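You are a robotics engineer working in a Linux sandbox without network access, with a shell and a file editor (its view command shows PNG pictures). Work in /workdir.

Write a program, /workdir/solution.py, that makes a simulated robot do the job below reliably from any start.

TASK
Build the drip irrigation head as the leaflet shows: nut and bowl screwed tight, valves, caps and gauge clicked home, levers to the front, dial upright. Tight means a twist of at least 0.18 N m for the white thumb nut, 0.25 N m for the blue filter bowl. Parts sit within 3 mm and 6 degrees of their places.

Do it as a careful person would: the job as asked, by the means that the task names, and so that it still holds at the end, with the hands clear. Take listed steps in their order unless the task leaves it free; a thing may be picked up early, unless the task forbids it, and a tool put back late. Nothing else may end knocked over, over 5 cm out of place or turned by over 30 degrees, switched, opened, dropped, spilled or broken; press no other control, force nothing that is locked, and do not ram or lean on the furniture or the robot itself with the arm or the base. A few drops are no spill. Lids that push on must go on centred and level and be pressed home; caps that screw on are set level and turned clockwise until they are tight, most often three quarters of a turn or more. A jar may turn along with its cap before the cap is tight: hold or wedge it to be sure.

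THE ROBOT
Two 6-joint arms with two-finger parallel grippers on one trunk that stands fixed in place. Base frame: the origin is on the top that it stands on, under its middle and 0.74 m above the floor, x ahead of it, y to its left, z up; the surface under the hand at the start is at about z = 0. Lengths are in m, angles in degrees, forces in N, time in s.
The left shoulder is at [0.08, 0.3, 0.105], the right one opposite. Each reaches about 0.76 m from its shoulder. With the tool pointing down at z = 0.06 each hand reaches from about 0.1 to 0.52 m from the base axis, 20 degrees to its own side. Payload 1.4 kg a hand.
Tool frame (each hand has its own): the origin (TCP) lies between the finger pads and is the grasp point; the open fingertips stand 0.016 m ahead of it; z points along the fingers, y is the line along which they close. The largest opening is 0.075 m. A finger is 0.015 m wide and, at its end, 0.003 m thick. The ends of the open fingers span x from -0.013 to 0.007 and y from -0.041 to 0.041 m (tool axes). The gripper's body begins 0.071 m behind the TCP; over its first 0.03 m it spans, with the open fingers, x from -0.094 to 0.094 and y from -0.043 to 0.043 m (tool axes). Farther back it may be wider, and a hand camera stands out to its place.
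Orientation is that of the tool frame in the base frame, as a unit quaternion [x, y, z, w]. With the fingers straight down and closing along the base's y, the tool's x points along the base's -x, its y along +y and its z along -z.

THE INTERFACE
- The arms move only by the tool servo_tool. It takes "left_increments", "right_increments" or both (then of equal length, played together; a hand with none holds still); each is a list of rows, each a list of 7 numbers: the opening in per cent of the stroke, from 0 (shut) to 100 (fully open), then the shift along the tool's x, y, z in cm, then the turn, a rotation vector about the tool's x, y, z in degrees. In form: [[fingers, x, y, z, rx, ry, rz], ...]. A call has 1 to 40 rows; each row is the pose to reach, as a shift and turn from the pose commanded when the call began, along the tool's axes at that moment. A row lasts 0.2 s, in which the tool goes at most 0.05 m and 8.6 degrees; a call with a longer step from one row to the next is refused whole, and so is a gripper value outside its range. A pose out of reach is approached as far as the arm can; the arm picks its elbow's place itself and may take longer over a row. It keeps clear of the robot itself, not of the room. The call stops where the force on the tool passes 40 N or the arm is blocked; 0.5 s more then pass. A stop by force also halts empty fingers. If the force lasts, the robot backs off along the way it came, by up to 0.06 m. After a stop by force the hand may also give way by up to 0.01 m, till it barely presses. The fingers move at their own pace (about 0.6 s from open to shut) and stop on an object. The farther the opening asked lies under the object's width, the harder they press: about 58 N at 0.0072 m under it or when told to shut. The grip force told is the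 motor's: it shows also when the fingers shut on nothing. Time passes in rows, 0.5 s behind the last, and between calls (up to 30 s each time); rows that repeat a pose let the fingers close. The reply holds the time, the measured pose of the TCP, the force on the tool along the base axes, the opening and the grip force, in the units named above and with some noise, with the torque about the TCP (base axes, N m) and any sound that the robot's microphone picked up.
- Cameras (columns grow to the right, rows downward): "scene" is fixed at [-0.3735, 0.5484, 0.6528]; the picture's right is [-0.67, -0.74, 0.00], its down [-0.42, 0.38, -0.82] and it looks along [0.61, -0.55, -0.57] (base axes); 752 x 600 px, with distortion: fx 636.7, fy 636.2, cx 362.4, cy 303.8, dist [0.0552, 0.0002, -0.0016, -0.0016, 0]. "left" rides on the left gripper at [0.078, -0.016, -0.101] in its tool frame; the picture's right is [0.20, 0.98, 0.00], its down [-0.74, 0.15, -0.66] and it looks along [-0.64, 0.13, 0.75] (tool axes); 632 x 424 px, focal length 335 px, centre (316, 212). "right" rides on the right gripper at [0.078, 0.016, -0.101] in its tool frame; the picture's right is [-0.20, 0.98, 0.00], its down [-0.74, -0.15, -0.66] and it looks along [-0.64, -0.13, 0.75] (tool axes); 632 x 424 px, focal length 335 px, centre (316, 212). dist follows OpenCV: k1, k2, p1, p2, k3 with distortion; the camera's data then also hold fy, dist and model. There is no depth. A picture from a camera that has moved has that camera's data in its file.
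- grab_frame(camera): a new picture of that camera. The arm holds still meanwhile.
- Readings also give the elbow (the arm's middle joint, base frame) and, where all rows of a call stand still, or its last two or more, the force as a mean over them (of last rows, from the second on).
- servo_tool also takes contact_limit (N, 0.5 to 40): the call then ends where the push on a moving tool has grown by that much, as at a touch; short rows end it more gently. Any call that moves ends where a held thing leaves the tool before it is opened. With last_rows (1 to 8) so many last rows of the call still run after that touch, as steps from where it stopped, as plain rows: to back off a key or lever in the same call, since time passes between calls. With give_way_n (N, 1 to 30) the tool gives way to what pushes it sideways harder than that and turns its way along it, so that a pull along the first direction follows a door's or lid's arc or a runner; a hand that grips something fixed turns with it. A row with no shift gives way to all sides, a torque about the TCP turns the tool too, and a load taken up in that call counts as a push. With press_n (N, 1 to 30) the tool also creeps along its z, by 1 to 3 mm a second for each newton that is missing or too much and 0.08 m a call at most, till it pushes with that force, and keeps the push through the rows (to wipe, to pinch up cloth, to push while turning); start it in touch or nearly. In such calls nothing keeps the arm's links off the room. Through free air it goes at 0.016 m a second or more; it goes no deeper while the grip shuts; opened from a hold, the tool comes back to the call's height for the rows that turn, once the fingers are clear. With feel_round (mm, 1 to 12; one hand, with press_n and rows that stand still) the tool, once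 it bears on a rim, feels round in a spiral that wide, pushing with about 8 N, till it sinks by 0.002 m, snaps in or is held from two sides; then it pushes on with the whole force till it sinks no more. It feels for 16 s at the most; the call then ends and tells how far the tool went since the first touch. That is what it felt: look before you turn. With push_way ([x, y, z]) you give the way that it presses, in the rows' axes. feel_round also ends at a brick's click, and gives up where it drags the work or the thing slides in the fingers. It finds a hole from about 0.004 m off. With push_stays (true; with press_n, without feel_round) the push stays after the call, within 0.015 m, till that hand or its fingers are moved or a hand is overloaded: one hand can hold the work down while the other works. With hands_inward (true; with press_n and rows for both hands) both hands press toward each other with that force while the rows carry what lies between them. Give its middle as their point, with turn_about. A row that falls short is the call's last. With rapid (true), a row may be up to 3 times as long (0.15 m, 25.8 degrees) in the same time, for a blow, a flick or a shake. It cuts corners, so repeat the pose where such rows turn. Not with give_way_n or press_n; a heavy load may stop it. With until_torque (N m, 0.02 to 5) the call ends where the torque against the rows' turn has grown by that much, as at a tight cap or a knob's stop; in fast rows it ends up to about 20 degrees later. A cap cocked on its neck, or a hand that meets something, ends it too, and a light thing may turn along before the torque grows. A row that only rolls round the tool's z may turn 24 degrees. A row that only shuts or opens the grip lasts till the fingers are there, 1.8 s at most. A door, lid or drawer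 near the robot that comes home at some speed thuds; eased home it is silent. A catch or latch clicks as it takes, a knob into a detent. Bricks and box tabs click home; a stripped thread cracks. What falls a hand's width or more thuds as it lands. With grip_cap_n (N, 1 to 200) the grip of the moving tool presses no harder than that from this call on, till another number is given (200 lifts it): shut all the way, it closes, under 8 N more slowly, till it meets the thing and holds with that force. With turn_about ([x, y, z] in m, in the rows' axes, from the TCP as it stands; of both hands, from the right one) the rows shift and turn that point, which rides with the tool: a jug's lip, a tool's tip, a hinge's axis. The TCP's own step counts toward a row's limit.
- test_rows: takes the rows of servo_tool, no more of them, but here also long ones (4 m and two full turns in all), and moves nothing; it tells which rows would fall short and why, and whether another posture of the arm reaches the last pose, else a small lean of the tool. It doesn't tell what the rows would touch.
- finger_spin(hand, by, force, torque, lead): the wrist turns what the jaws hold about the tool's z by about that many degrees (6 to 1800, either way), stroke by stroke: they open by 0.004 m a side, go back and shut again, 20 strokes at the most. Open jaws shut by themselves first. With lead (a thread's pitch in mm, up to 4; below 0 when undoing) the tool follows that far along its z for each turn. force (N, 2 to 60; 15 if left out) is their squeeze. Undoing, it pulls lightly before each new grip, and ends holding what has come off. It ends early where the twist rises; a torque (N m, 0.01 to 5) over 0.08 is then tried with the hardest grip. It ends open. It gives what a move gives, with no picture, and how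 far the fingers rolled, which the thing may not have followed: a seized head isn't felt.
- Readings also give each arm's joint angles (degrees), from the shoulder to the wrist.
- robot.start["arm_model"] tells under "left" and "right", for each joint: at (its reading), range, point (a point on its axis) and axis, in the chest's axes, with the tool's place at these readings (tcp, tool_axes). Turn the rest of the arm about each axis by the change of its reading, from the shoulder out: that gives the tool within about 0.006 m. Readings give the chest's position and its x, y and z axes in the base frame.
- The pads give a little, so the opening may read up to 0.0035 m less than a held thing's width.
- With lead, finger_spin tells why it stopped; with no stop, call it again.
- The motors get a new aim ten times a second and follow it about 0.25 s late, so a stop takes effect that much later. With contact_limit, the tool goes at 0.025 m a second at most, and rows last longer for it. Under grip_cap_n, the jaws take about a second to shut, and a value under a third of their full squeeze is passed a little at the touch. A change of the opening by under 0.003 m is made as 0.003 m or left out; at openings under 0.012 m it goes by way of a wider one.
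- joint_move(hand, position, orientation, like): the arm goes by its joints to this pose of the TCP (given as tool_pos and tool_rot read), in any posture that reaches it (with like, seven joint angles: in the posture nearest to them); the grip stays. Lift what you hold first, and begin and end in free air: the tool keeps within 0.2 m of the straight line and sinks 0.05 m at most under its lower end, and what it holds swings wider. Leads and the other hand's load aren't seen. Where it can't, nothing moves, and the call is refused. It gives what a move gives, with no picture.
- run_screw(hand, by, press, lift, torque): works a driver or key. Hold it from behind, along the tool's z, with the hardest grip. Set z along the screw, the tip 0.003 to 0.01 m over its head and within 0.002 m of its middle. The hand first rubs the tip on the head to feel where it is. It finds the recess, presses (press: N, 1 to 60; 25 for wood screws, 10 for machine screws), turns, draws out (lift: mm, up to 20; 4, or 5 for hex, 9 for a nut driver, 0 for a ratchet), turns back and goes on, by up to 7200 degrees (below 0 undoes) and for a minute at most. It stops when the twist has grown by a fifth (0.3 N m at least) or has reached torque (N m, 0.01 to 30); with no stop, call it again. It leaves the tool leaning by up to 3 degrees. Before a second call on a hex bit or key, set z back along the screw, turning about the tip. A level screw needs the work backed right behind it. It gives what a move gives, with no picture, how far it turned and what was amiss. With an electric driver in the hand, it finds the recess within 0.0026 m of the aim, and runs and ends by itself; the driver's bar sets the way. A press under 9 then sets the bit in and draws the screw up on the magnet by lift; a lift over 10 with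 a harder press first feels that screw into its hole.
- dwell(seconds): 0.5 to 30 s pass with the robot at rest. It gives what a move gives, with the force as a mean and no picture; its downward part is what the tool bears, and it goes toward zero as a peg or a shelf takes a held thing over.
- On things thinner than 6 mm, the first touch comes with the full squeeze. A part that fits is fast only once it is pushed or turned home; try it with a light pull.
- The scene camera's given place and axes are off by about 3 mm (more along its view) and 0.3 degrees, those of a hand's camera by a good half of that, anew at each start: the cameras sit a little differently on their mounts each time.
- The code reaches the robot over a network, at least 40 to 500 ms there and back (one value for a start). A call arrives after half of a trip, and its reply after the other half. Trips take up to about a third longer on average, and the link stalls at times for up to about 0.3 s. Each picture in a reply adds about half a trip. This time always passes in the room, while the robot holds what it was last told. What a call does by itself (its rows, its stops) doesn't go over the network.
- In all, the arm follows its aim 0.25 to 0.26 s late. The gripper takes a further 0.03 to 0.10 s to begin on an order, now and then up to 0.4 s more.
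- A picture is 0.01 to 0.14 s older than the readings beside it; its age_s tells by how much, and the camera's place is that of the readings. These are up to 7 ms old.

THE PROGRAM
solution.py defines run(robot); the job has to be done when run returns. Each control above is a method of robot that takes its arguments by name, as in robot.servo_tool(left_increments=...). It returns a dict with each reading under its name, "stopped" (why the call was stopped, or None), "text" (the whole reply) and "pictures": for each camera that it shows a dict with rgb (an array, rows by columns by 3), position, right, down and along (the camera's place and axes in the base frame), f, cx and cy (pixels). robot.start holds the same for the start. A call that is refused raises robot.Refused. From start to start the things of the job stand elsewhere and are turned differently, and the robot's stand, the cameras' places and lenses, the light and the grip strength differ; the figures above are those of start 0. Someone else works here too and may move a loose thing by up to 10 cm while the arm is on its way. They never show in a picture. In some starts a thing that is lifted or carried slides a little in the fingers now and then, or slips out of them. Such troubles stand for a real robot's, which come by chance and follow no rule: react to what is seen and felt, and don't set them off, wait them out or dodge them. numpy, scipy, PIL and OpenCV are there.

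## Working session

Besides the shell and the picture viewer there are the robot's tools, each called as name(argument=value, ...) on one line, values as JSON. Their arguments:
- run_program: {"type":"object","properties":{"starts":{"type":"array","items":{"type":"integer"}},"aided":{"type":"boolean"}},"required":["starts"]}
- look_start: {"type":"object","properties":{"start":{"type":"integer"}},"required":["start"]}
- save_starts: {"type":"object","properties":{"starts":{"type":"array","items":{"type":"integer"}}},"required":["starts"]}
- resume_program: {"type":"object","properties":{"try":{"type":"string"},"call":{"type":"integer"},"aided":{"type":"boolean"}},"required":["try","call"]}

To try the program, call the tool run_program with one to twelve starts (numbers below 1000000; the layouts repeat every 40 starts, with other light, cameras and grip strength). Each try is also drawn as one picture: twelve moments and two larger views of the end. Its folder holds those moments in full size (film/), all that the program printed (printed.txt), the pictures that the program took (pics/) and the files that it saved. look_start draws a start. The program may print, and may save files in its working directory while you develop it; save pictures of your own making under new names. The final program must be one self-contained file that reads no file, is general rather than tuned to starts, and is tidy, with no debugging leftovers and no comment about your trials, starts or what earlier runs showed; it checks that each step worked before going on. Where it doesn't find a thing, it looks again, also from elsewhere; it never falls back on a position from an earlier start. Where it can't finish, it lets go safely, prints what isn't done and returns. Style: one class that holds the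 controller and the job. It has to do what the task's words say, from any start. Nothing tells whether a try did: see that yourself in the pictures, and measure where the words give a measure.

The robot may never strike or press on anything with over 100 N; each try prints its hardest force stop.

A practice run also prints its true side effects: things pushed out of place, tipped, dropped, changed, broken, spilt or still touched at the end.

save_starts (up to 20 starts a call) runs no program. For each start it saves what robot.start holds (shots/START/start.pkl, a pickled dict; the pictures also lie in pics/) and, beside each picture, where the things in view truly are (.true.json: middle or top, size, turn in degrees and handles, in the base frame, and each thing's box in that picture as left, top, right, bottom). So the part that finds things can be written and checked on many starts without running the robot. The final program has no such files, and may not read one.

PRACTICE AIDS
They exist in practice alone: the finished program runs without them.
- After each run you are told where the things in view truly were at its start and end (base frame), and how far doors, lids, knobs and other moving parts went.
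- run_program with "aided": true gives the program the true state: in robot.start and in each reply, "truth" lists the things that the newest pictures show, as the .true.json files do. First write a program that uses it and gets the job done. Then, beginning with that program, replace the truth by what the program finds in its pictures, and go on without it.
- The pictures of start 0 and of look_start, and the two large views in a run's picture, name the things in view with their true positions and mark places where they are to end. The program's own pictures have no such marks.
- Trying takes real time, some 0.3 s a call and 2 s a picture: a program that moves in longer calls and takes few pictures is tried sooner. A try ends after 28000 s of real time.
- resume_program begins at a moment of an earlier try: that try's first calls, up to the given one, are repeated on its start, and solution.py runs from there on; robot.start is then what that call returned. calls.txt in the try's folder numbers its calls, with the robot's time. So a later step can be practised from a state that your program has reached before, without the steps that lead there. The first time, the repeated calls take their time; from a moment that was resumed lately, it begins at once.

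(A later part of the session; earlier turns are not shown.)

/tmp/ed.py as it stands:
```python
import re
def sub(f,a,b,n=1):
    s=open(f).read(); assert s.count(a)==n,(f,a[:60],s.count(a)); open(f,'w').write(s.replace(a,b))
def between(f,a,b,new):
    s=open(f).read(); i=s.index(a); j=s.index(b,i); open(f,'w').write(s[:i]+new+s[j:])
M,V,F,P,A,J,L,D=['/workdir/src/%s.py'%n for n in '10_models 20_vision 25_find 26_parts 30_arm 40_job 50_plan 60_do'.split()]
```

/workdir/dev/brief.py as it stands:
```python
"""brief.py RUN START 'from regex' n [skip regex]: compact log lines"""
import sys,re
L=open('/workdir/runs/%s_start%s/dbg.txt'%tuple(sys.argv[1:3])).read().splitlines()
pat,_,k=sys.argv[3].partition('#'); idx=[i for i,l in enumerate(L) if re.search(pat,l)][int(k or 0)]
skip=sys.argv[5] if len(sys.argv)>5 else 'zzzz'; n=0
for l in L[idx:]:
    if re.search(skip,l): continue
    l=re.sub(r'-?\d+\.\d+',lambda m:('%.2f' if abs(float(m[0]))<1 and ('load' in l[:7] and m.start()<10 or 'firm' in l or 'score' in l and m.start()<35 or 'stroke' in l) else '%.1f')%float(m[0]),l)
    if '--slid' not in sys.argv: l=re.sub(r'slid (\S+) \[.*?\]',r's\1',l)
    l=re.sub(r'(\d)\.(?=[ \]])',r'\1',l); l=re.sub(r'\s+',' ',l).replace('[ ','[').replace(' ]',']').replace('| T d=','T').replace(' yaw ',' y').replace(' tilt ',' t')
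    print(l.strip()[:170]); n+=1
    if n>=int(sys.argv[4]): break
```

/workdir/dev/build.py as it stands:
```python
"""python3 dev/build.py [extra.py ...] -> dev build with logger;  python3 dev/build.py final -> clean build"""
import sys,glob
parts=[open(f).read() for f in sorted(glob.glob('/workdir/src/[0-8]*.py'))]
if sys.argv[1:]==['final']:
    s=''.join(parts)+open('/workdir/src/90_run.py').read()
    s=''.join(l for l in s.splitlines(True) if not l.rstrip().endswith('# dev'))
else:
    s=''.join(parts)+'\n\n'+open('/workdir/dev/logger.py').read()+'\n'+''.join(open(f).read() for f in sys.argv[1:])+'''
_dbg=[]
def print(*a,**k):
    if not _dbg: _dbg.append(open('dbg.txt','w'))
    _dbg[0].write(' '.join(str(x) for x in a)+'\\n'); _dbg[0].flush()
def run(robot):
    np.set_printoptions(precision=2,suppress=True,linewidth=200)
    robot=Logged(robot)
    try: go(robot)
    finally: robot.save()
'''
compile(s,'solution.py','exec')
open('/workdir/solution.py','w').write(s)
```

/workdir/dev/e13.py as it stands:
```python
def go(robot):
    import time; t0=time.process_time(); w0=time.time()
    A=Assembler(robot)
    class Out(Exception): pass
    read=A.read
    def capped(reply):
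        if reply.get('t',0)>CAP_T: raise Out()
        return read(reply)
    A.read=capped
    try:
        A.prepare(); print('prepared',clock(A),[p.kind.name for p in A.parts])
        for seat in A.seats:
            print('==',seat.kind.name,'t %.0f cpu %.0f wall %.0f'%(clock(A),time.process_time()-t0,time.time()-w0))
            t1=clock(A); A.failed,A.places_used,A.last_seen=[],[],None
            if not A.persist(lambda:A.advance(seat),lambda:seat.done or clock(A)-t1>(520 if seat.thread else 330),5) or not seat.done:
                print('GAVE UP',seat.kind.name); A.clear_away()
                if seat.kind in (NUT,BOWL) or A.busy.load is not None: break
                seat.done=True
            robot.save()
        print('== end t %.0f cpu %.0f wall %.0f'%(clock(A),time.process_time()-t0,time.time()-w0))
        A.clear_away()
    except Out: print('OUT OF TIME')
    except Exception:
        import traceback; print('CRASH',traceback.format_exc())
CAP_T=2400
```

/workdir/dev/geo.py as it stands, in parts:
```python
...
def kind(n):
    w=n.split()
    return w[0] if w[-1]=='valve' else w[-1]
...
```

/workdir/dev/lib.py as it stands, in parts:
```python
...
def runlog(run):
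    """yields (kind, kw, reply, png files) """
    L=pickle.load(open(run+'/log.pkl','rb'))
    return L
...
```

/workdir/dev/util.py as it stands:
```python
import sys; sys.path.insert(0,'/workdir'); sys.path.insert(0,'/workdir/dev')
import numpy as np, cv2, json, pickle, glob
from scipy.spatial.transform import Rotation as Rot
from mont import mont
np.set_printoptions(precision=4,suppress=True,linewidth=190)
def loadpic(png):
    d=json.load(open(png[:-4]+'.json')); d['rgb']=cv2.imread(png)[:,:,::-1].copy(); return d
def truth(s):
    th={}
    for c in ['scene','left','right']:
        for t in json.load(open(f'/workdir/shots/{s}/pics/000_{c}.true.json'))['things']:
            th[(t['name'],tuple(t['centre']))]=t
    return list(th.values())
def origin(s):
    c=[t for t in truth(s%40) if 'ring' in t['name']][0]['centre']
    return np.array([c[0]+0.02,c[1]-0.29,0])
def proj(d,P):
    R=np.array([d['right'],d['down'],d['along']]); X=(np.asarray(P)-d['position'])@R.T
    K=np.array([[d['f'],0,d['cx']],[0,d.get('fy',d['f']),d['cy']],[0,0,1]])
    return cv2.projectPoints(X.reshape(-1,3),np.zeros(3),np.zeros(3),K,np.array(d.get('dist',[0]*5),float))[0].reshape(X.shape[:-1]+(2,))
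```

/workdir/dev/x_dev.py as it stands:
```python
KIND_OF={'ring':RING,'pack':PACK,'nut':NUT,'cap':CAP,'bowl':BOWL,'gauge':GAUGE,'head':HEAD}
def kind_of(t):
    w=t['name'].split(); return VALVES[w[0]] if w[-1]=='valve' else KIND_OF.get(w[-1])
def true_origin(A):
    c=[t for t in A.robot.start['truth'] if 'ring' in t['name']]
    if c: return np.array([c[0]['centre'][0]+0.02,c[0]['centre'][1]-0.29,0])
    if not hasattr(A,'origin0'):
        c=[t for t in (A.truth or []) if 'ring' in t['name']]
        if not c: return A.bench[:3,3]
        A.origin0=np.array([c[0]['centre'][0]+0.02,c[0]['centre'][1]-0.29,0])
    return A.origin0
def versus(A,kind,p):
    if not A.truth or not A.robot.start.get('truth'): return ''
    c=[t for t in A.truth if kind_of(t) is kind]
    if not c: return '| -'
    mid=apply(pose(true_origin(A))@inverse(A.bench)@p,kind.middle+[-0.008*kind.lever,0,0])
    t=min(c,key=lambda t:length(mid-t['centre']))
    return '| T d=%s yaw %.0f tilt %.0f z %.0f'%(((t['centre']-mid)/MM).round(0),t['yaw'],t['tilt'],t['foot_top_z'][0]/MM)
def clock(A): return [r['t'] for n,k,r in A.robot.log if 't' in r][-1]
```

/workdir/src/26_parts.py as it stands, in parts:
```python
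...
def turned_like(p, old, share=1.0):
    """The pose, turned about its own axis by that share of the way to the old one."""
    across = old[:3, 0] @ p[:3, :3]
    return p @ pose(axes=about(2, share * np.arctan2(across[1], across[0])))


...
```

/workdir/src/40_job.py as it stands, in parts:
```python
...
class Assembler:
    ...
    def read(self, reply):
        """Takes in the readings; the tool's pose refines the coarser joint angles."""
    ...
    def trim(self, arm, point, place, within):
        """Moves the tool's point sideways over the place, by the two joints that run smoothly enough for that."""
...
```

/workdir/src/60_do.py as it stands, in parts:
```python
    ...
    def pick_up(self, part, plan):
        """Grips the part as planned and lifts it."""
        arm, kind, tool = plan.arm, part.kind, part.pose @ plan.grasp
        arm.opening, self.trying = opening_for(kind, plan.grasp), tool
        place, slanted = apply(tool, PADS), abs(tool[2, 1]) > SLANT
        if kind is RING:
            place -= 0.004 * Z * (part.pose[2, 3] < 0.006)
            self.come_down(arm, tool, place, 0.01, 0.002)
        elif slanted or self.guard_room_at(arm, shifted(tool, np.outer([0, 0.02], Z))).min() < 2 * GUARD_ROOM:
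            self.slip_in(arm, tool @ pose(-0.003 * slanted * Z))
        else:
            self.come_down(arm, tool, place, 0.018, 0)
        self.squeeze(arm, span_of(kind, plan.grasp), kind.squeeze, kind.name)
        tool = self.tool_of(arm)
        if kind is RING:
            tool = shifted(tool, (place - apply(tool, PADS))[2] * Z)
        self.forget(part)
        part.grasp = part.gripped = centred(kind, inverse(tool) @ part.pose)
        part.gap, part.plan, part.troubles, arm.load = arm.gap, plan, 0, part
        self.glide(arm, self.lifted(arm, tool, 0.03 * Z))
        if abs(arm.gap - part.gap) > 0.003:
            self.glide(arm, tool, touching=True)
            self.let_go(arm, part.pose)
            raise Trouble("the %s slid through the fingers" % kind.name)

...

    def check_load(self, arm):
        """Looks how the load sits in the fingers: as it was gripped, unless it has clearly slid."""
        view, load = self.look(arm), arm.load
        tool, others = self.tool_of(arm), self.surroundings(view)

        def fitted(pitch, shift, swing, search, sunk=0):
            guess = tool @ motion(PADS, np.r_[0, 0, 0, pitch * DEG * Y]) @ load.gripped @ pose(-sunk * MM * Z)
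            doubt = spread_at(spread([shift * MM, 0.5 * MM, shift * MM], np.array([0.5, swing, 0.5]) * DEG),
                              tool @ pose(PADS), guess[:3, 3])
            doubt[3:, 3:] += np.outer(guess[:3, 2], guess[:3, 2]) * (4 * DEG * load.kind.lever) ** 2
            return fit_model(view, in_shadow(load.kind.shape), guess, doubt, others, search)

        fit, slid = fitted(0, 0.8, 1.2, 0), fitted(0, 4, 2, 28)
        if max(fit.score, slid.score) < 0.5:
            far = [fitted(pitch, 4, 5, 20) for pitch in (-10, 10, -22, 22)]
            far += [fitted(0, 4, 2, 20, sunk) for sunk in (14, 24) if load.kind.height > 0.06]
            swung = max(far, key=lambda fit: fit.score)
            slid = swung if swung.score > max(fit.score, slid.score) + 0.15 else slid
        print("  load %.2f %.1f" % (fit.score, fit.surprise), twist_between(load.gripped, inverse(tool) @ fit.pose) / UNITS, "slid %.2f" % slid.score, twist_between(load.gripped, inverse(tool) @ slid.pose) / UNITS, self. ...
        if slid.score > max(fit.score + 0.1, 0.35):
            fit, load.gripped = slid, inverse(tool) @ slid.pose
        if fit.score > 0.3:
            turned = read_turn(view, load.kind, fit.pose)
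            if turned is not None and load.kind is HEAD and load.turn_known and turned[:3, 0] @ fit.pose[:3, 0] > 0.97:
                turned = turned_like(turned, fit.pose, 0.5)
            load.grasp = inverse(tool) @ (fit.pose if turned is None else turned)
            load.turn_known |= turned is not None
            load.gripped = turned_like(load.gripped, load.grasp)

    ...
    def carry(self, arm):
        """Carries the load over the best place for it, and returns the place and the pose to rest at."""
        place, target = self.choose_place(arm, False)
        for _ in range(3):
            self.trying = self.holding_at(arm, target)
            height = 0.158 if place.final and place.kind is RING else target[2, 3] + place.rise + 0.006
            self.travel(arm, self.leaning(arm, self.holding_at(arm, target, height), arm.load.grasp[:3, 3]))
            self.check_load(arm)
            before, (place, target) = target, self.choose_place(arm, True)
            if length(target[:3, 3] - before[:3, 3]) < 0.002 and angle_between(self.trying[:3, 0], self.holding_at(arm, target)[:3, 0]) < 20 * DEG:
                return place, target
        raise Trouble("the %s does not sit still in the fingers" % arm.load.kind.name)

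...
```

```bash
cd /workdir && sed -i 's/np.outer(\[0, 0.02\], Z))).min() < 2 \* GUARD_ROOM:/np.outer([0, 0.02], Z))).min() < GUARD_ROOM + 0.004:/' src/60_do.py && python3 dev/brief.py 032 137 '== gauge' 34; echo; python3 dev/brief.py 032 143 '== red valve' 28
```

```text
== gauge t 874 cpu 39 wall 1214
look left score 0.60 n 13 reach 6 surprise 0.8 moved [0 0 0 0 0 0]
seen gauge q 2.8 turn_known False T[2 0 1] y158 t180 z 0
plan left 22.3 lean 46 change [1.9 -3.6 1.4 -0.8 0.6 -0.0]
at grasp [-0.4 0.2 -1.3 0.2 0.3 0.2] 1.3
look left score 0.68 n 29 reach 6 surprise 0.1 moved [0 -0 -0 0 0 0]
load 0.59 3.6 [-0.9 0.8 2.9 0.1 0.9 -0.1] s0.6 T[-0 -1 2] y60 t89 z 10
to spare [302.9 475.7 23.6] lean 44
down [0.0 0.8 -0.2 0.3 -2.1 -0.2] 2.8 T[0 -0 1] y62 t92 z -10
seen gauge q 3.4 turn_known False T[1 -1 0] y60 t90 z -9
plan left 9.7 lean 41 change [2.8 3.3 -5.5 -0.9 2.0 0.2]
at grasp [-3.9 1.1 0.5 1.7 -0.8 -0.0] -0.3
load 0.64 1.3 [0.7 -0.0 0.7 0.1 0.1 -0.1] s0.7 T[-0 -1 0] y121 t2 z 32
to spare [404.7 -18.1 8] lean 50
load 0.63 1.4 [0.5 0.0 0.9 0.1 0.1 -0.1] s0.7 T[0 0 0] y121 t0 z 20
over rim 22 [0.3 0.3 9.9 0.1 -0.3 0.2]
sunk 0 [0.4 0.0 1.9 0.1 -0.1 0.1] 1.3 T[1 -1 4] y121 t0 z 11
down [0.4 0.0 1.9 0.1 -0.1 0.1] 1.1 T[1 -1 4] y121 t0 z 11
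down [0.6 -0.0 1.1 0.0 -0.2 0.0] 1.2 T[1 -1 3] y121 t1 z 10
seen gauge q 3.7 turn_known True T[0 -0 0] y121 t0 z 8
plan left 4.4 lean 15 change [2.1 -2.2 5.4 3.6 0.1 30.5]
at grasp [-0.4 0.6 -0 -0.5 0.6 0] -1.4
load 0.73 1.9 [0.8 0.5 0.7 -0.7 0.5 0.2] s0.7 T[0 -0 -1] y-90 t3 z 66
to final [274.6 76.7 46] lean 16
load 0.73 2.1 [0.8 0.7 0.7 -0.8 0.5 0.2] s0.7 T[-0 0 -0] y-89 t1 z 64
over rim 58 [-0.3 0.6 18.1 -1.3 -0.3 0.7]
sunk 0 [0.1 -0.2 7.8 -0.7 -0.9 -0.9] 7.8 T[0 -1 8] y-91 t1 z 53
sunk 3 [-0.1 -0.2 7.6 -0.6 -0.9 -1.0] 8.9 T[0 -1 8] y-91 t1 z 53
sunk 8 [-0.5 -0.3 7.0 -0.6 -0.8 -1.1] 12.8 T[0 -0 8] y-91 t1 z 53
load 0.71 2.0 [0.7 0.7 0.7 -0.8 0.5 0.2] s0.7 T[1 -0 0] y-89 t1 z 59
over rim 58 [0.2 -0.1 13.6 -1.3 -0.4 0.4]
sunk 0 [-0.5 -0.1 6.9 -0.3 -0.3 0.1] 8.6 T[0 -0 7] y-90 t1 z 53
! 1035.3 stopped in row 2 (left hand): the force on the tool passed its limit at 44 N (the readings are from after the stop); the commanded pose is now the measured one N
pushed 40 [0.7 -2.5 7.6] [273.2 77.0 49.6] T[1 -0 0] y-90 t2 z 49

== red valve t 840 cpu 30 wall 1267
seen red valve q 2.7 turn_known True T[0 0 -0] y-90 t0 z 8
plan right 1.1 lean 1 change [-1.6 7.1 1.0 -0.2 -1.0 0.2]
at grasp [-1.5 -0.8 -0.1 -0.1 0.3 -0.1] -0.5
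load 0.64 1.8 [1.2 -0.4 0.0 -0.3 0.5 1.0] s0.6 T[1 0 -0] y-90 t1 z 69
to final [270.7 16.9 46] lean 1
load 0.61 1.7 [1.3 -0.5 -0.0 -0.2 0.8 -0.1] s0.6 T[1 -0 -1] y-90 t2 z 58
over rim 58 [0.3 0.8 12.6 0.3 -0.2 -0.1]
sunk 0 [-1.4 0.5 7.6 0.8 -0.5 0.1] 3.8 T[-1 -0 8] y-90 t1 z 54
! 888.0 None snap [-1.2 -1 22.9]
pushed 32 [-1.2 -1 22.9] [268.5 16.5 41.1] T[2 1 3] y-90 t1 z 44
== blue valve t 896 cpu 32 wall 1362
seen blue valve q 3.2 turn_known True T[0 -0 -1] y-90 t0 z 8
plan right 1.1 lean 1 change [-1.1 0.5 0.3 0.5 -1.8 -0.5]
at grasp [-1.2 -0.6 0.1 0.3 0.0 -0.1] -0.4
load 0.59 2.0 [1.4 -0.4 0.3 -0.2 1.7 1.5] s0.6 T[1 -0 -1] y-90 t1 z 69
to final [270.6 -35.1 46] lean 2
load 0.58 1.9 [1.6 -0.5 -0.1 -0.1 1.7 0.0] s0.6 T[1 -1 -1] y-90 t2 z 61
over rim 58 [0.0 0.1 17.2 1.0 -0.9 -0.3]
sunk 0 [-1.0 0.2 4.2 0.3 -0.3 -0.1] 7.3 T[0 -0 4] y-90 t1 z 50
! 924.8 None snap [0.9 0.9 21.3]
pushed 24 [0.9 0.9 21.3] [268.7 -34.8 42.6] T[2 -0 1] y-89 t1 z 44
== yellow valve t 931 cpu 34 wall 1426
seen yellow valve q 2.8 turn_known True T[1 -0 -0] y-90 t0 z 8
plan right 0.6 lean 1 change [-3.5 -2.8 -0.9 0.1 -0.6 -0.9]
at grasp [-1.8 -0.1 0.2 0.4 0.3 0.2] -0.5
load 0.59 1.6 [0.2 -0.8 -0.1 0.0 0.2 2.4] s0.6 T[0 -1 -0] y-91 t1 z 70
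to final [270.6 -87.1 46] lean 0
```

```bash
cd /workdir && python3 dev/brief.py 032 137 '1035.3' 24 'load|look'; cd dev; cat > yaws.py <<'E'
"""yaws.py RUN: how the fitted valves, heads and the gauge turn after they are fitted"""
from lib import *
for run in sorted(glob.glob('/workdir/runs/%s_*'%sys.argv[1])):
    L=runlog(run); hist={}; t=0
    for n,kw,r in L:
        t=r.get('t',t)
        for x in r.get('truth') or []:
            z=x['centre'][2]; nm=x['name']
            if 'valve' in nm and 0.0765<z<0.081 and x['tilt']<4 or 'gauge' in nm and 0.064<z<0.068 and x['tilt']<4:
                h=hist.setdefault(nm[:3],[]); y=round(x['yaw']+90)
                if abs(y)<25 and (not h or h[-1][1]!=y): h.append((int(t),y))
    print(run[-3:],' '.join(k+':'+','.join('%d'%y if len(h)<2 or abs(y)<3 else '%d@%d'%(y,t) for t,y in h) for k,h in hist.items()))
E
python3 yaws.py 032; python3 yaws.py 031
```

```text
! 1035.3 stopped in row 2 (left hand): the force on the tool passed its limit at 44 N (the readings are from after the stop); the commanded pose is now the measured one N
pushed 40 [0.7 -2.5 7.6] [273.2 77.0 49.6] T[1 -0 0] y-90 t2 z 49
Trouble: the gauge did not click home.
to final [274.6 76.7 46] lean 16
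over rim 58 [0.0 0.3 10.2 -1.0 -0.2 0.2]
sunk 0 [-0.8 -0.1 6.4 -0.3 -0.3 -0.3] 10.3 T[0 -0 7] y-90 t1 z 52
! 1062.8 stopped in row 3 (left hand): the force on the tool passed its limit at 41 N (the readings are from after the stop); the commanded pose is now the measured one N
pushed 36 [0.6 -2.3 8.4] [273.3 76.8 49.3] T[1 0 1] y-91 t2 z 49
Trouble: the gauge did not click home.
to spare [404.7 -18.1 8] lean 17
over rim 22 [-0.1 0.3 11.1 -1.3 -0.2 0.4]
sunk 0 [-0.3 -1.1 0.5 -0.6 0.3 -0.0] -2.6 T[1 -1 1] y-150 t1 z 8
down [-0.3 -1.1 0.5 -0.6 0.3 -0.0] -1.8 T[1 -1 1] y-150 t1 z 8
seen gauge q 3.7 turn_known True T[-0 -0 -0] y-150 t0 z 8
plan left 1.8 lean 0 change [3.8 -0.8 3.2 -4.5 -3.1 -0.1]
at grasp [0.8 -1.7 -0.8 -1.2 -0.4 -0.1] 0.7
to final [274.6 76.7 46] lean 1
over rim 58 [0.1 0.2 10.7 -1.3 -0.1 0.6]
sunk 0 [-1.1 0.4 -0.4 0.1 0.0 -0.2] 5.6 T[0 -0 -1] y-90 t1 z 45
! 1125.8 None snap [1.5 -1.3 16.3]
pushed 16 [1.5 -1.3 16.3] [272.7 76.1 43.4] T[2 1 1] y-90 t1 z 44
== cap t 1132 cpu 57 wall 1523
seen cap q 3.4 turn_known True T[-0 -0 0] y-115 t0 z 0
plan left 2.6 lean 10 change [1.1 1.8 -2.6 0.2 0.1 0.5]
122 pre:1,2 red:1 blu:-2 yel:1 gre:1,0
124 pre:0 red:1 blu:0 yel:0 gre:1,2
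132 pre:0 red:0 blu:1 yel:1,2,1,2,1 gre:1,2
135 pre:1 red:-6@1147,-5@1376 blu:-4 yel:-1 gre:-1,0,-1,0
137 pre:0 red:1 blu:-3 yel:0 gre:2
140 pre:0 red:-1 blu:0 yel:-1 gre:-1
142 pre:0,1 red:1,0,1 blu:0 yel:0 gre:1
143 pre:0,1,0 red:0 blu:1 yel:5 gre:5
148 pre:0 red:0 blu:0 yel:1,0,1 gre:4
156 pre:0 red:1 blu:1 yel:1 gre:0
158 pre:0 red:0 blu:1 yel:0 gre:1
159 pre:0 red:1 blu:1 yel:2 gre:1
rt0 
t15 
rt2 
t22 
```

```bash
cd /workdir && python3 dev/brief.py 032 143 '== yellow valve' 24 'look' --slid; python3 dev/brief.py 032 135 '== red valve' 24 'look' --slid; python3 dev/brief.py 032 148 '== green valve' 12 look --slid; grep -n "def read_turn" -A42 src/26_parts.py; sed -n 128,158p src/10_models.py
```

```text
== yellow valve t 931 cpu 34 wall 1426
seen yellow valve q 2.8 turn_known True T[1 -0 -0] y-90 t0 z 8
plan right 0.6 lean 1 change [-3.5 -2.8 -0.9 0.1 -0.6 -0.9]
at grasp [-1.8 -0.1 0.2 0.4 0.3 0.2] -0.5
load 0.59 1.6 [0.2 -0.8 -0.1 0.0 0.2 2.4] slid 0.6 [0.2 -0.8 -0.2 0.0 0.2 2.1] T[0 -1 -0] y-91 t1 z 70
to final [270.6 -87.1 46] lean 0
load 0.56 1.8 [0.3 -0.7 -0.0 -0.1 0.3 3.0] slid 0.6 [0.3 -0.7 -0.0 -0.1 0.3 3] T[0 -1 -0] y-88 t3 z 62
over rim 58 [-0.7 -0.6 16.3 0.8 -0.9 -3.3]
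sunk 0 [-1.0 0.3 5.8 0.1 -0.1 -0.3] 7.2 T[-1 -1 6] y-86 t2 z 51
! 963.1 None snap [0.5 -0.3 18.8]
pushed 20 [0.5 -0.3 18.8] [269.5 -87.0 43.2] T[1 -1 1] y-85 t1 z 44
== green valve t 969 cpu 35 wall 1493
seen green valve q 2.7 turn_known True T[1 -0 -1] y-90 t0 z 8
plan right 0.6 lean 1 change [2.0 1.4 -0.2 -0.1 -1.3 0.4]
at grasp [-0.9 -0.5 0.2 -0.0 -0.4 0.3] -0.1
load 0.52 1.7 [-0.1 -0.9 0.2 0.1 0.2 -0.3] slid 0.5 [-0.1 -0.9 0.6 0.1 0.5 -0.3] T[0 0 -1] y-90 t1 z 70
to final [270.5 -139.1 46] lean 1
load 0.52 2.0 [0.3 -0.8 0.2 0.1 0.5 4.6] slid 0.6 [0.7 -0.8 0.9 -0.1 1.5 0.1] T[0 -1 -1] y-89 t3 z 61
over rim 58 [-0.7 -0.1 16.5 0.8 -0.9 -4.7]
sunk 0 [-1.1 -0.3 4.7 0.1 -0.0 -0.5] 7.8 T[-1 -1 4] y-85 t1 z 50
! 1002.7 None snap [1.5 -0.2 21.9]
pushed 24 [1.5 -0.2 21.9] [269.4 -139.5 43.4] T[0 -1 1] y-85 t2 z 44
== head t 1009 cpu 37 wall 1565
seen head q 3.9 turn_known True T[-0 1 -1] y-91 t0 z 0
== red valve t 1104 cpu 33 wall 1426
seen red valve q 2.4 turn_known True T[1 -0 -1] y-90 t0 z 8
plan left 2.6 lean 8 change [5.9 -1.1 6.5 -4.2 -2.8 13.5]
at grasp [-0.9 0.1 -7.9 0.9 1.9 -0.6] -0.4
load 0.58 2.4 [0.2 0.1 -0.0 0.9 -0.9 1.1] slid 0.6 [0.2 0.1 -0.3 0.9 -1.2 1.2] T[0 1 0] y-91 t2 z 64
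to final [267.7 208.5 46] lean 7
load 0.54 2.5 [0.4 0.2 -0.1 0.2 -0.8 -3.6] slid 0.5 [0.5 0.2 -0.4 0.7 -0.9 0.5] T[1 1 -0] y-91 t2 z 58
over rim 58 [-0.1 0.1 13.2 -0.3 -1.1 3.6]
sunk 0 [-0.6 -0.3 4.2 0.1 0.0 0.0] 8.5 T[-0 1 4] y-95 t1 z 50
! 1147.3 None snap [-0.5 0.6 18.7]
pushed 20 [-0.5 0.6 18.7] [267.1 208.7 43.8] T[0 1 1] y-96 t1 z 44
== blue valve t 1155 cpu 35 wall 1500
seen blue valve q 2.7 turn_known True T[0 0 -0] y-90 t0 z 8
plan left 0.8 lean 1 change [2.0 -1.2 1.9 -0.0 -0.5 2.4]
at grasp [1.3 0.0 -1.2 -0.1 0.2 -0.1] 0.6
load 0.55 2.1 [1.5 0.6 -0.3 -0.1 1.7 -4.0] slid 0.6 [1.8 0.6 -0.3 -0.1 2.0 -4.1] T[1 1 0] y-87 t2 z 65
to final [267.5 156.5 46] lean 1
load 0.52 2.2 [1.8 0.6 -0.2 -0.1 2.0 -2.9] slid 0.6 [2.1 0.6 -0.0 -0.1 2.5 -0.4] T[1 2 -0] y-91 t2 z 58
over rim 58 [-0.2 0.3 13.1 -0.6 -0.7 2.8]
sunk 0 [0.8 -0.0 3.3 -0.3 -0.1 0.8] 6.0 T[-0 1 4] y-93 t0 z 49
! 1190.2 None snap [0 0.5 16]
pushed 16 [0 0.5 16] [268.0 156.4 43.1] T[-1 1 1] y-94 t0 z 44
== yellow valve t 1198 cpu 37 wall 1566
seen yellow valve q 2.7 turn_known True T[1 -1 -0] y-90 t0 z 8
== green valve t 1122 cpu 38 wall 1700
seen green valve q 2.6 turn_known True T[1 0 -1] y-90 t0 z 8
plan right 0.5 lean 1 change [3.5 3.1 2.5 -0.3 -0.9 -1.7]
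at grasp [-0.9 0.6 -2.1 0.1 -0.1 -0.3] 0.3
load 0.55 1.5 [-0.5 0.0 0.3 0.2 0.7 1.5] slid 0.6 [-0.2 -0.0 1.3 0.1 1.9 1.4] T[1 -1 -2] y-90 t2 z 66
to final [279.7 -247.4 46] lean 1
load 0.50 1.8 [-0.3 0.1 0.3 0.3 0.8 2.5] slid 0.5 [-0.2 0.0 1.4 0.2 1.9 2.6] T[1 -0 -1] y-89 t3 z 61
over rim 58 [0.3 0.0 17.0 0.4 -2.1 -2.9]
sunk 0 [-1.1 0.9 8.0 0.5 -1.0 -0.5] 8.7 T[-1 -1 7] y-87 t2 z 52
! 1160.4 stopped in row 3 (right hand): the force on the tool passed its limit at 40 N (the readings are from after the stop); the commanded pose is now the measured one 
pushed 28 [1.2 1.7 4.1] [278.3 -246.5 45.2] T[2 -2 -1] y-86 t1 z 44
== head t 1167 cpu 40 wall 1814
139:def read_turn(view, kind, p):
140-    """The pose with the turn about the part's axis that the view shows, or None."""
141-    return read_dial(view, p) if kind is GAUGE else read_barbs(view, p) if kind is HEAD else p
142-
143-
144-def turned_like(p, old, share=1.0):
145-    """The pose, turned about its own axis by that share of the way to the old one."""
146-    across = old[:3, 0] @ p[:3, :3]
147-    return p @ pose(axes=about(2, share * np.arctan2(across[1], across[0])))
148-
149-
150-def wrong_end(view, kind, p):
151-    """From 0 to 1: how clearly a cap or a head shows the camera its other end than the pose has it."""
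152-    facing = unit(view.pose[:3, 3] - apply(p, kind.middle)) @ p[:3, 2]
153-    level = (kind.shape[1]["centre"][2] + kind.shape[1]["half"][2]) * (facing > 0)
154-    circles = [radius * heading(np.arange(12) * 30 * DEG) + level * Z for radius in (0.003, 0.0098)]
155-    middle, rim = (np.median(np.log(sample(view.image, project(view, apply(p, circle))) + 12)) for circle in circles)
156-    hollow = np.clip((rim - middle - 0.1) / 0.25, 0, 1)
157-    return abs(hollow - (facing < 0)) * min(abs(facing) / 0.25, 1)
158-
159-
160-def judge(view, kind, guess, others):
161-    """Fits a resting part near the guess, and tells how well its edges and its colours bear that out."""
162-    fit = fit_model(view, kind.shape, guess, resting_doubt(kind, guess, 4 * MM), others, 0, (4, 2.5, 2))
163-    fit.kind, fit.outline = kind, silhouette(view, placed(kind.shape, fit.pose), others, 40)
164-    fit.gain = gain_of(view, fit.outline)[0]
165-    fit.cover = fit.gain / (fit.outline.area * max((fit.outline.tints != PLAIN).sum(), 1))
166-    fit.merit = fit.gain * (0.25 + fit.score)
167-    if kind is CAP or kind is HEAD:
168-        fit.merit *= (1 - 0.35 * wrong_end(view, kind, fit.pose)) * (0.9 if fit.pose[2, 2] < -0.5 else 1)
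169-    fit.quality = fit.score * fit.outline.share ** 2 / length(fit.pose[:3, 3] - view.pose[:3, 3])
170-    return fit
171-
172-
173-def find_ring(view, guesses, others):
174-    """The best fit of the ring near any of the guesses."""
175-    doubt = spread(np.array([1.2, 1.2, 2]) * MM, np.array([4, 4, 0.01]) * DEG)
176-    rough = sorted((fit_model(view, RING.shape, guess, doubt, others, 0, (4,)) for guess in guesses), key=lambda fit: -fit.score)
177-    return max((fit_model(view, RING.shape, fit.pose, doubt, others, 0, (3, 2, 2)) for fit in rough[:6]), key=lambda fit: fit.score)
178-
179-
180-def guesses_at(view, kind, pixel, size, stations, others):
181-    """The likeliest poses of a part that shows at that pixel: at its stations, or resting on the bench."""
    shape = joined(rod((0, 14.2), 6.1, "black"), rod((14.2, 39.4), 11.1, "black"), rod((39.4, 54.9), 11.2, colour),
                   rod((54.9, 66.3), 5.6, "black"), rod((-17.1, -5), 7.5, colour, (0, 26.3), axis=0),
                   block((-26.1, -17.1), (-2.1, 2.1), (16.3, 37.8), colour))
    return part_kind(colour + " valve", colour, shape, 68, 23, 47, (39, 90), (90, 0), turns=1,
                     rolls=(-100, 0, 100), racked=True)


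def ring_poses(foot, ways):
    """The ring round a post: level at the foot, or cocked in one of the ways (tilt, height, shift to the low side)."""
    cocked = [pose(foot * [1, 1, 0] + MM * (height * Z - shift * high), turn(tilt * DEG * np.cross(high, Z)))
              for high in heading(np.arange(0, 360, 30) * DEG) for tilt, height, shift in ways]
    return np.array([pose(foot), *(cocked @ pose(-RING.middle))])


RING = part_kind("ring", "rubber", rod((0, 5.5), 29.4, "rubber", bore=24.9), 6, 4.5, 4, (-3, 6), (0,))
PACK = part_kind("pack", "orange", rod((0, 13.2), 20.8, "orange", bore=8.4), 14, 42, 8, (0, 14), (0, 90), squeeze=20)
NUT = part_kind("nut", "white", rod((0, 14), 18, "white", bore=3.9), 15, 36, 8, (0, 15), (0, 90), squeeze=35)
CAP = part_kind("cap", "white", joined(rod((0, 11), 11.4, "white", bore=6.5), rod((11, 16.5), 11.4, "white")),
                18, 23, 9, (0, 18), (0, 90, 180))
BOWL = part_kind("bowl", "bowl", joined(rod((0, 22.3), 29.2, "black", bore=25), rod((22.3, 94.6), 28.2, "bowl"),
                                        rod((94.6, 97.1), 28.2, "black"), rod((97.1, 109.4), 6.7, "black")),
                 111, 57, 66, (0, 111), (0, 90.7))
GAUGE = part_kind("gauge", "black", joined(rod((0, 13.2), 6.2, "brass"), rod((13.2, 27.2), 9, "brass"),
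                                           rod((27.2, 43.4), 23.6, "black"), rod((43.4, 43.8), 21.7, "white")),
                  44, 48, 35, (14, 44), (0, 57, 90, 180), turns=1, racked=True)
HEAD = part_kind("head", "black", joined(rod((0, 13), 12.6, "black", bore=6.5), rod((13, 20.8), 12.6, "black"),
                                         *[rod((20.8, 31), 1.7, "black", (x, y)) for x in (-5.5, 5.5) for y in (-5.5, 5.5)]),
                 32, 26, 11, (0, 32), (0, 90, 180), turns=4)
VALVES = {colour: valve_kind(colour) for colour in SOCKET_Y}
KINDS = (BOWL, *VALVES.values(), RING, PACK, GAUGE, HEAD, NUT, CAP)
RING_ON_STAND = ring_poses(RING_STAND, ((15, 17, 2), (29, 20, 5.5)))
```

```bash
cd /workdir/dev; cat > vyaw.py <<'E'
from lib import *
E=[];E2=[]
for run in sorted(sum((glob.glob('/workdir/runs/%s_start*'%a) for a in sys.argv[1:]),[])):
    if not os.path.exists(run+'/log.pkl'): continue
    L=runlog(run); last=None; out=[]
    for i,(n,kw,r) in enumerate(L):
        if n=='note:look':
            ld=kw['load']
            if ld and 'valve' in ld[0]:
                T=kw['tool']@ld[1]; tr=[x for x in L[i-1][2].get('truth') or [] if x['name']==ld[0]]
                if tr and T[2,2]>0.98:
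                    e=(np.degrees(np.arctan2(T[1,0],T[0,0]))-(tr[0]['yaw']+90)+180)%360-180
                    if last!=ld[0]: E.append(e); out.append('%s %.0f'%(ld[0][0],e))
                    else: E2.append(e)
            last=ld and ld[0]
    print(run[-3:],' '.join(out),end=' | ')
E=np.array(E);E2=np.array(E2);print();print(len(E),E.mean(),E.std(),abs(E).max(),len(E2),E2.std())
E
python3 vyaw.py 030 031 032
```

```text
100 r -1 b -1 y -1 g -1 | 102 r 1 b 1 y 1 g 0 | 103 r 0 b -0 y 1 g -0 | 107 r -0 b 0 y 0 g 3 g -2 | 108 r -2 b 0 y 1 g -1 | 118  | t84 r 5 | t90 r -0 b 0 y 1 g -1 | t93 r -1 b -2 y -1 g -3 | t95 r -0 b -2 y 4 g -2 | t97 r 0 b -0 y 0 g 0 | t99 r -6 b -1 y -4 y 3 g -2 | rt0  | t15  | rt2  | t22  | 122 r -1 b 1 y 1 g -1 | 124 r 0 b 1 y 1 g -0 | 132 r -0 b -2 y 1 g 1 | 135 r 3 b -3 y -1 g -2 | 137 r 0 b 1 y 0 g -1 | 140 r -1 b -2 y 2 g 1 | 142 r 0 b 1 y 1 g 0 | 143 r 0 b 0 y 1 g -1 | 148 r -1 b -0 y -0 g -1 | 156 r -1 b 0 y 1 g 0 | 158 r -0 b 1 y 0 g 1 | 159 r -1 b -1 y 0 g -0 | 
91 -0.1711859425209876 1.4911761209465892 5.784623817252935 96 1.13304982517956
```

```bash
cd /workdir && cat > /tmp/e2.py <<'E'
exec(open('/tmp/ed.py').read())
sub(D,'''    def check_load(self, arm):
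        """Looks how the load sits in the fingers: as it was gripped, unless it has clearly slid."""''','''    def check_load(self, arm, lever_trust=0.6):
        """Looks how the load sits in the fingers: as it was gripped, unless it has clearly slid.

        Little of a held valve's lever shows, so its turn is taken over only by that share.
        """''')
sub(D,'''                turned = turned_like(turned, fit.pose, 0.5)
''','''                turned = turned_like(turned, fit.pose, 0.5)
            if load.kind.lever:
                turned = turned_like(turned, tool @ load.grasp, 1 - lever_trust)
''')
sub(D,'''                self.check_load(arm)
                self.trim(''','''                self.check_load(arm, 0.1)
                self.trim(''')
E
python3 /tmp/e2.py && python3 dev/build.py dev/x_dev.py dev/e13.py && python3 dev/names.py | grep undefined
```

```text
(no output)
```

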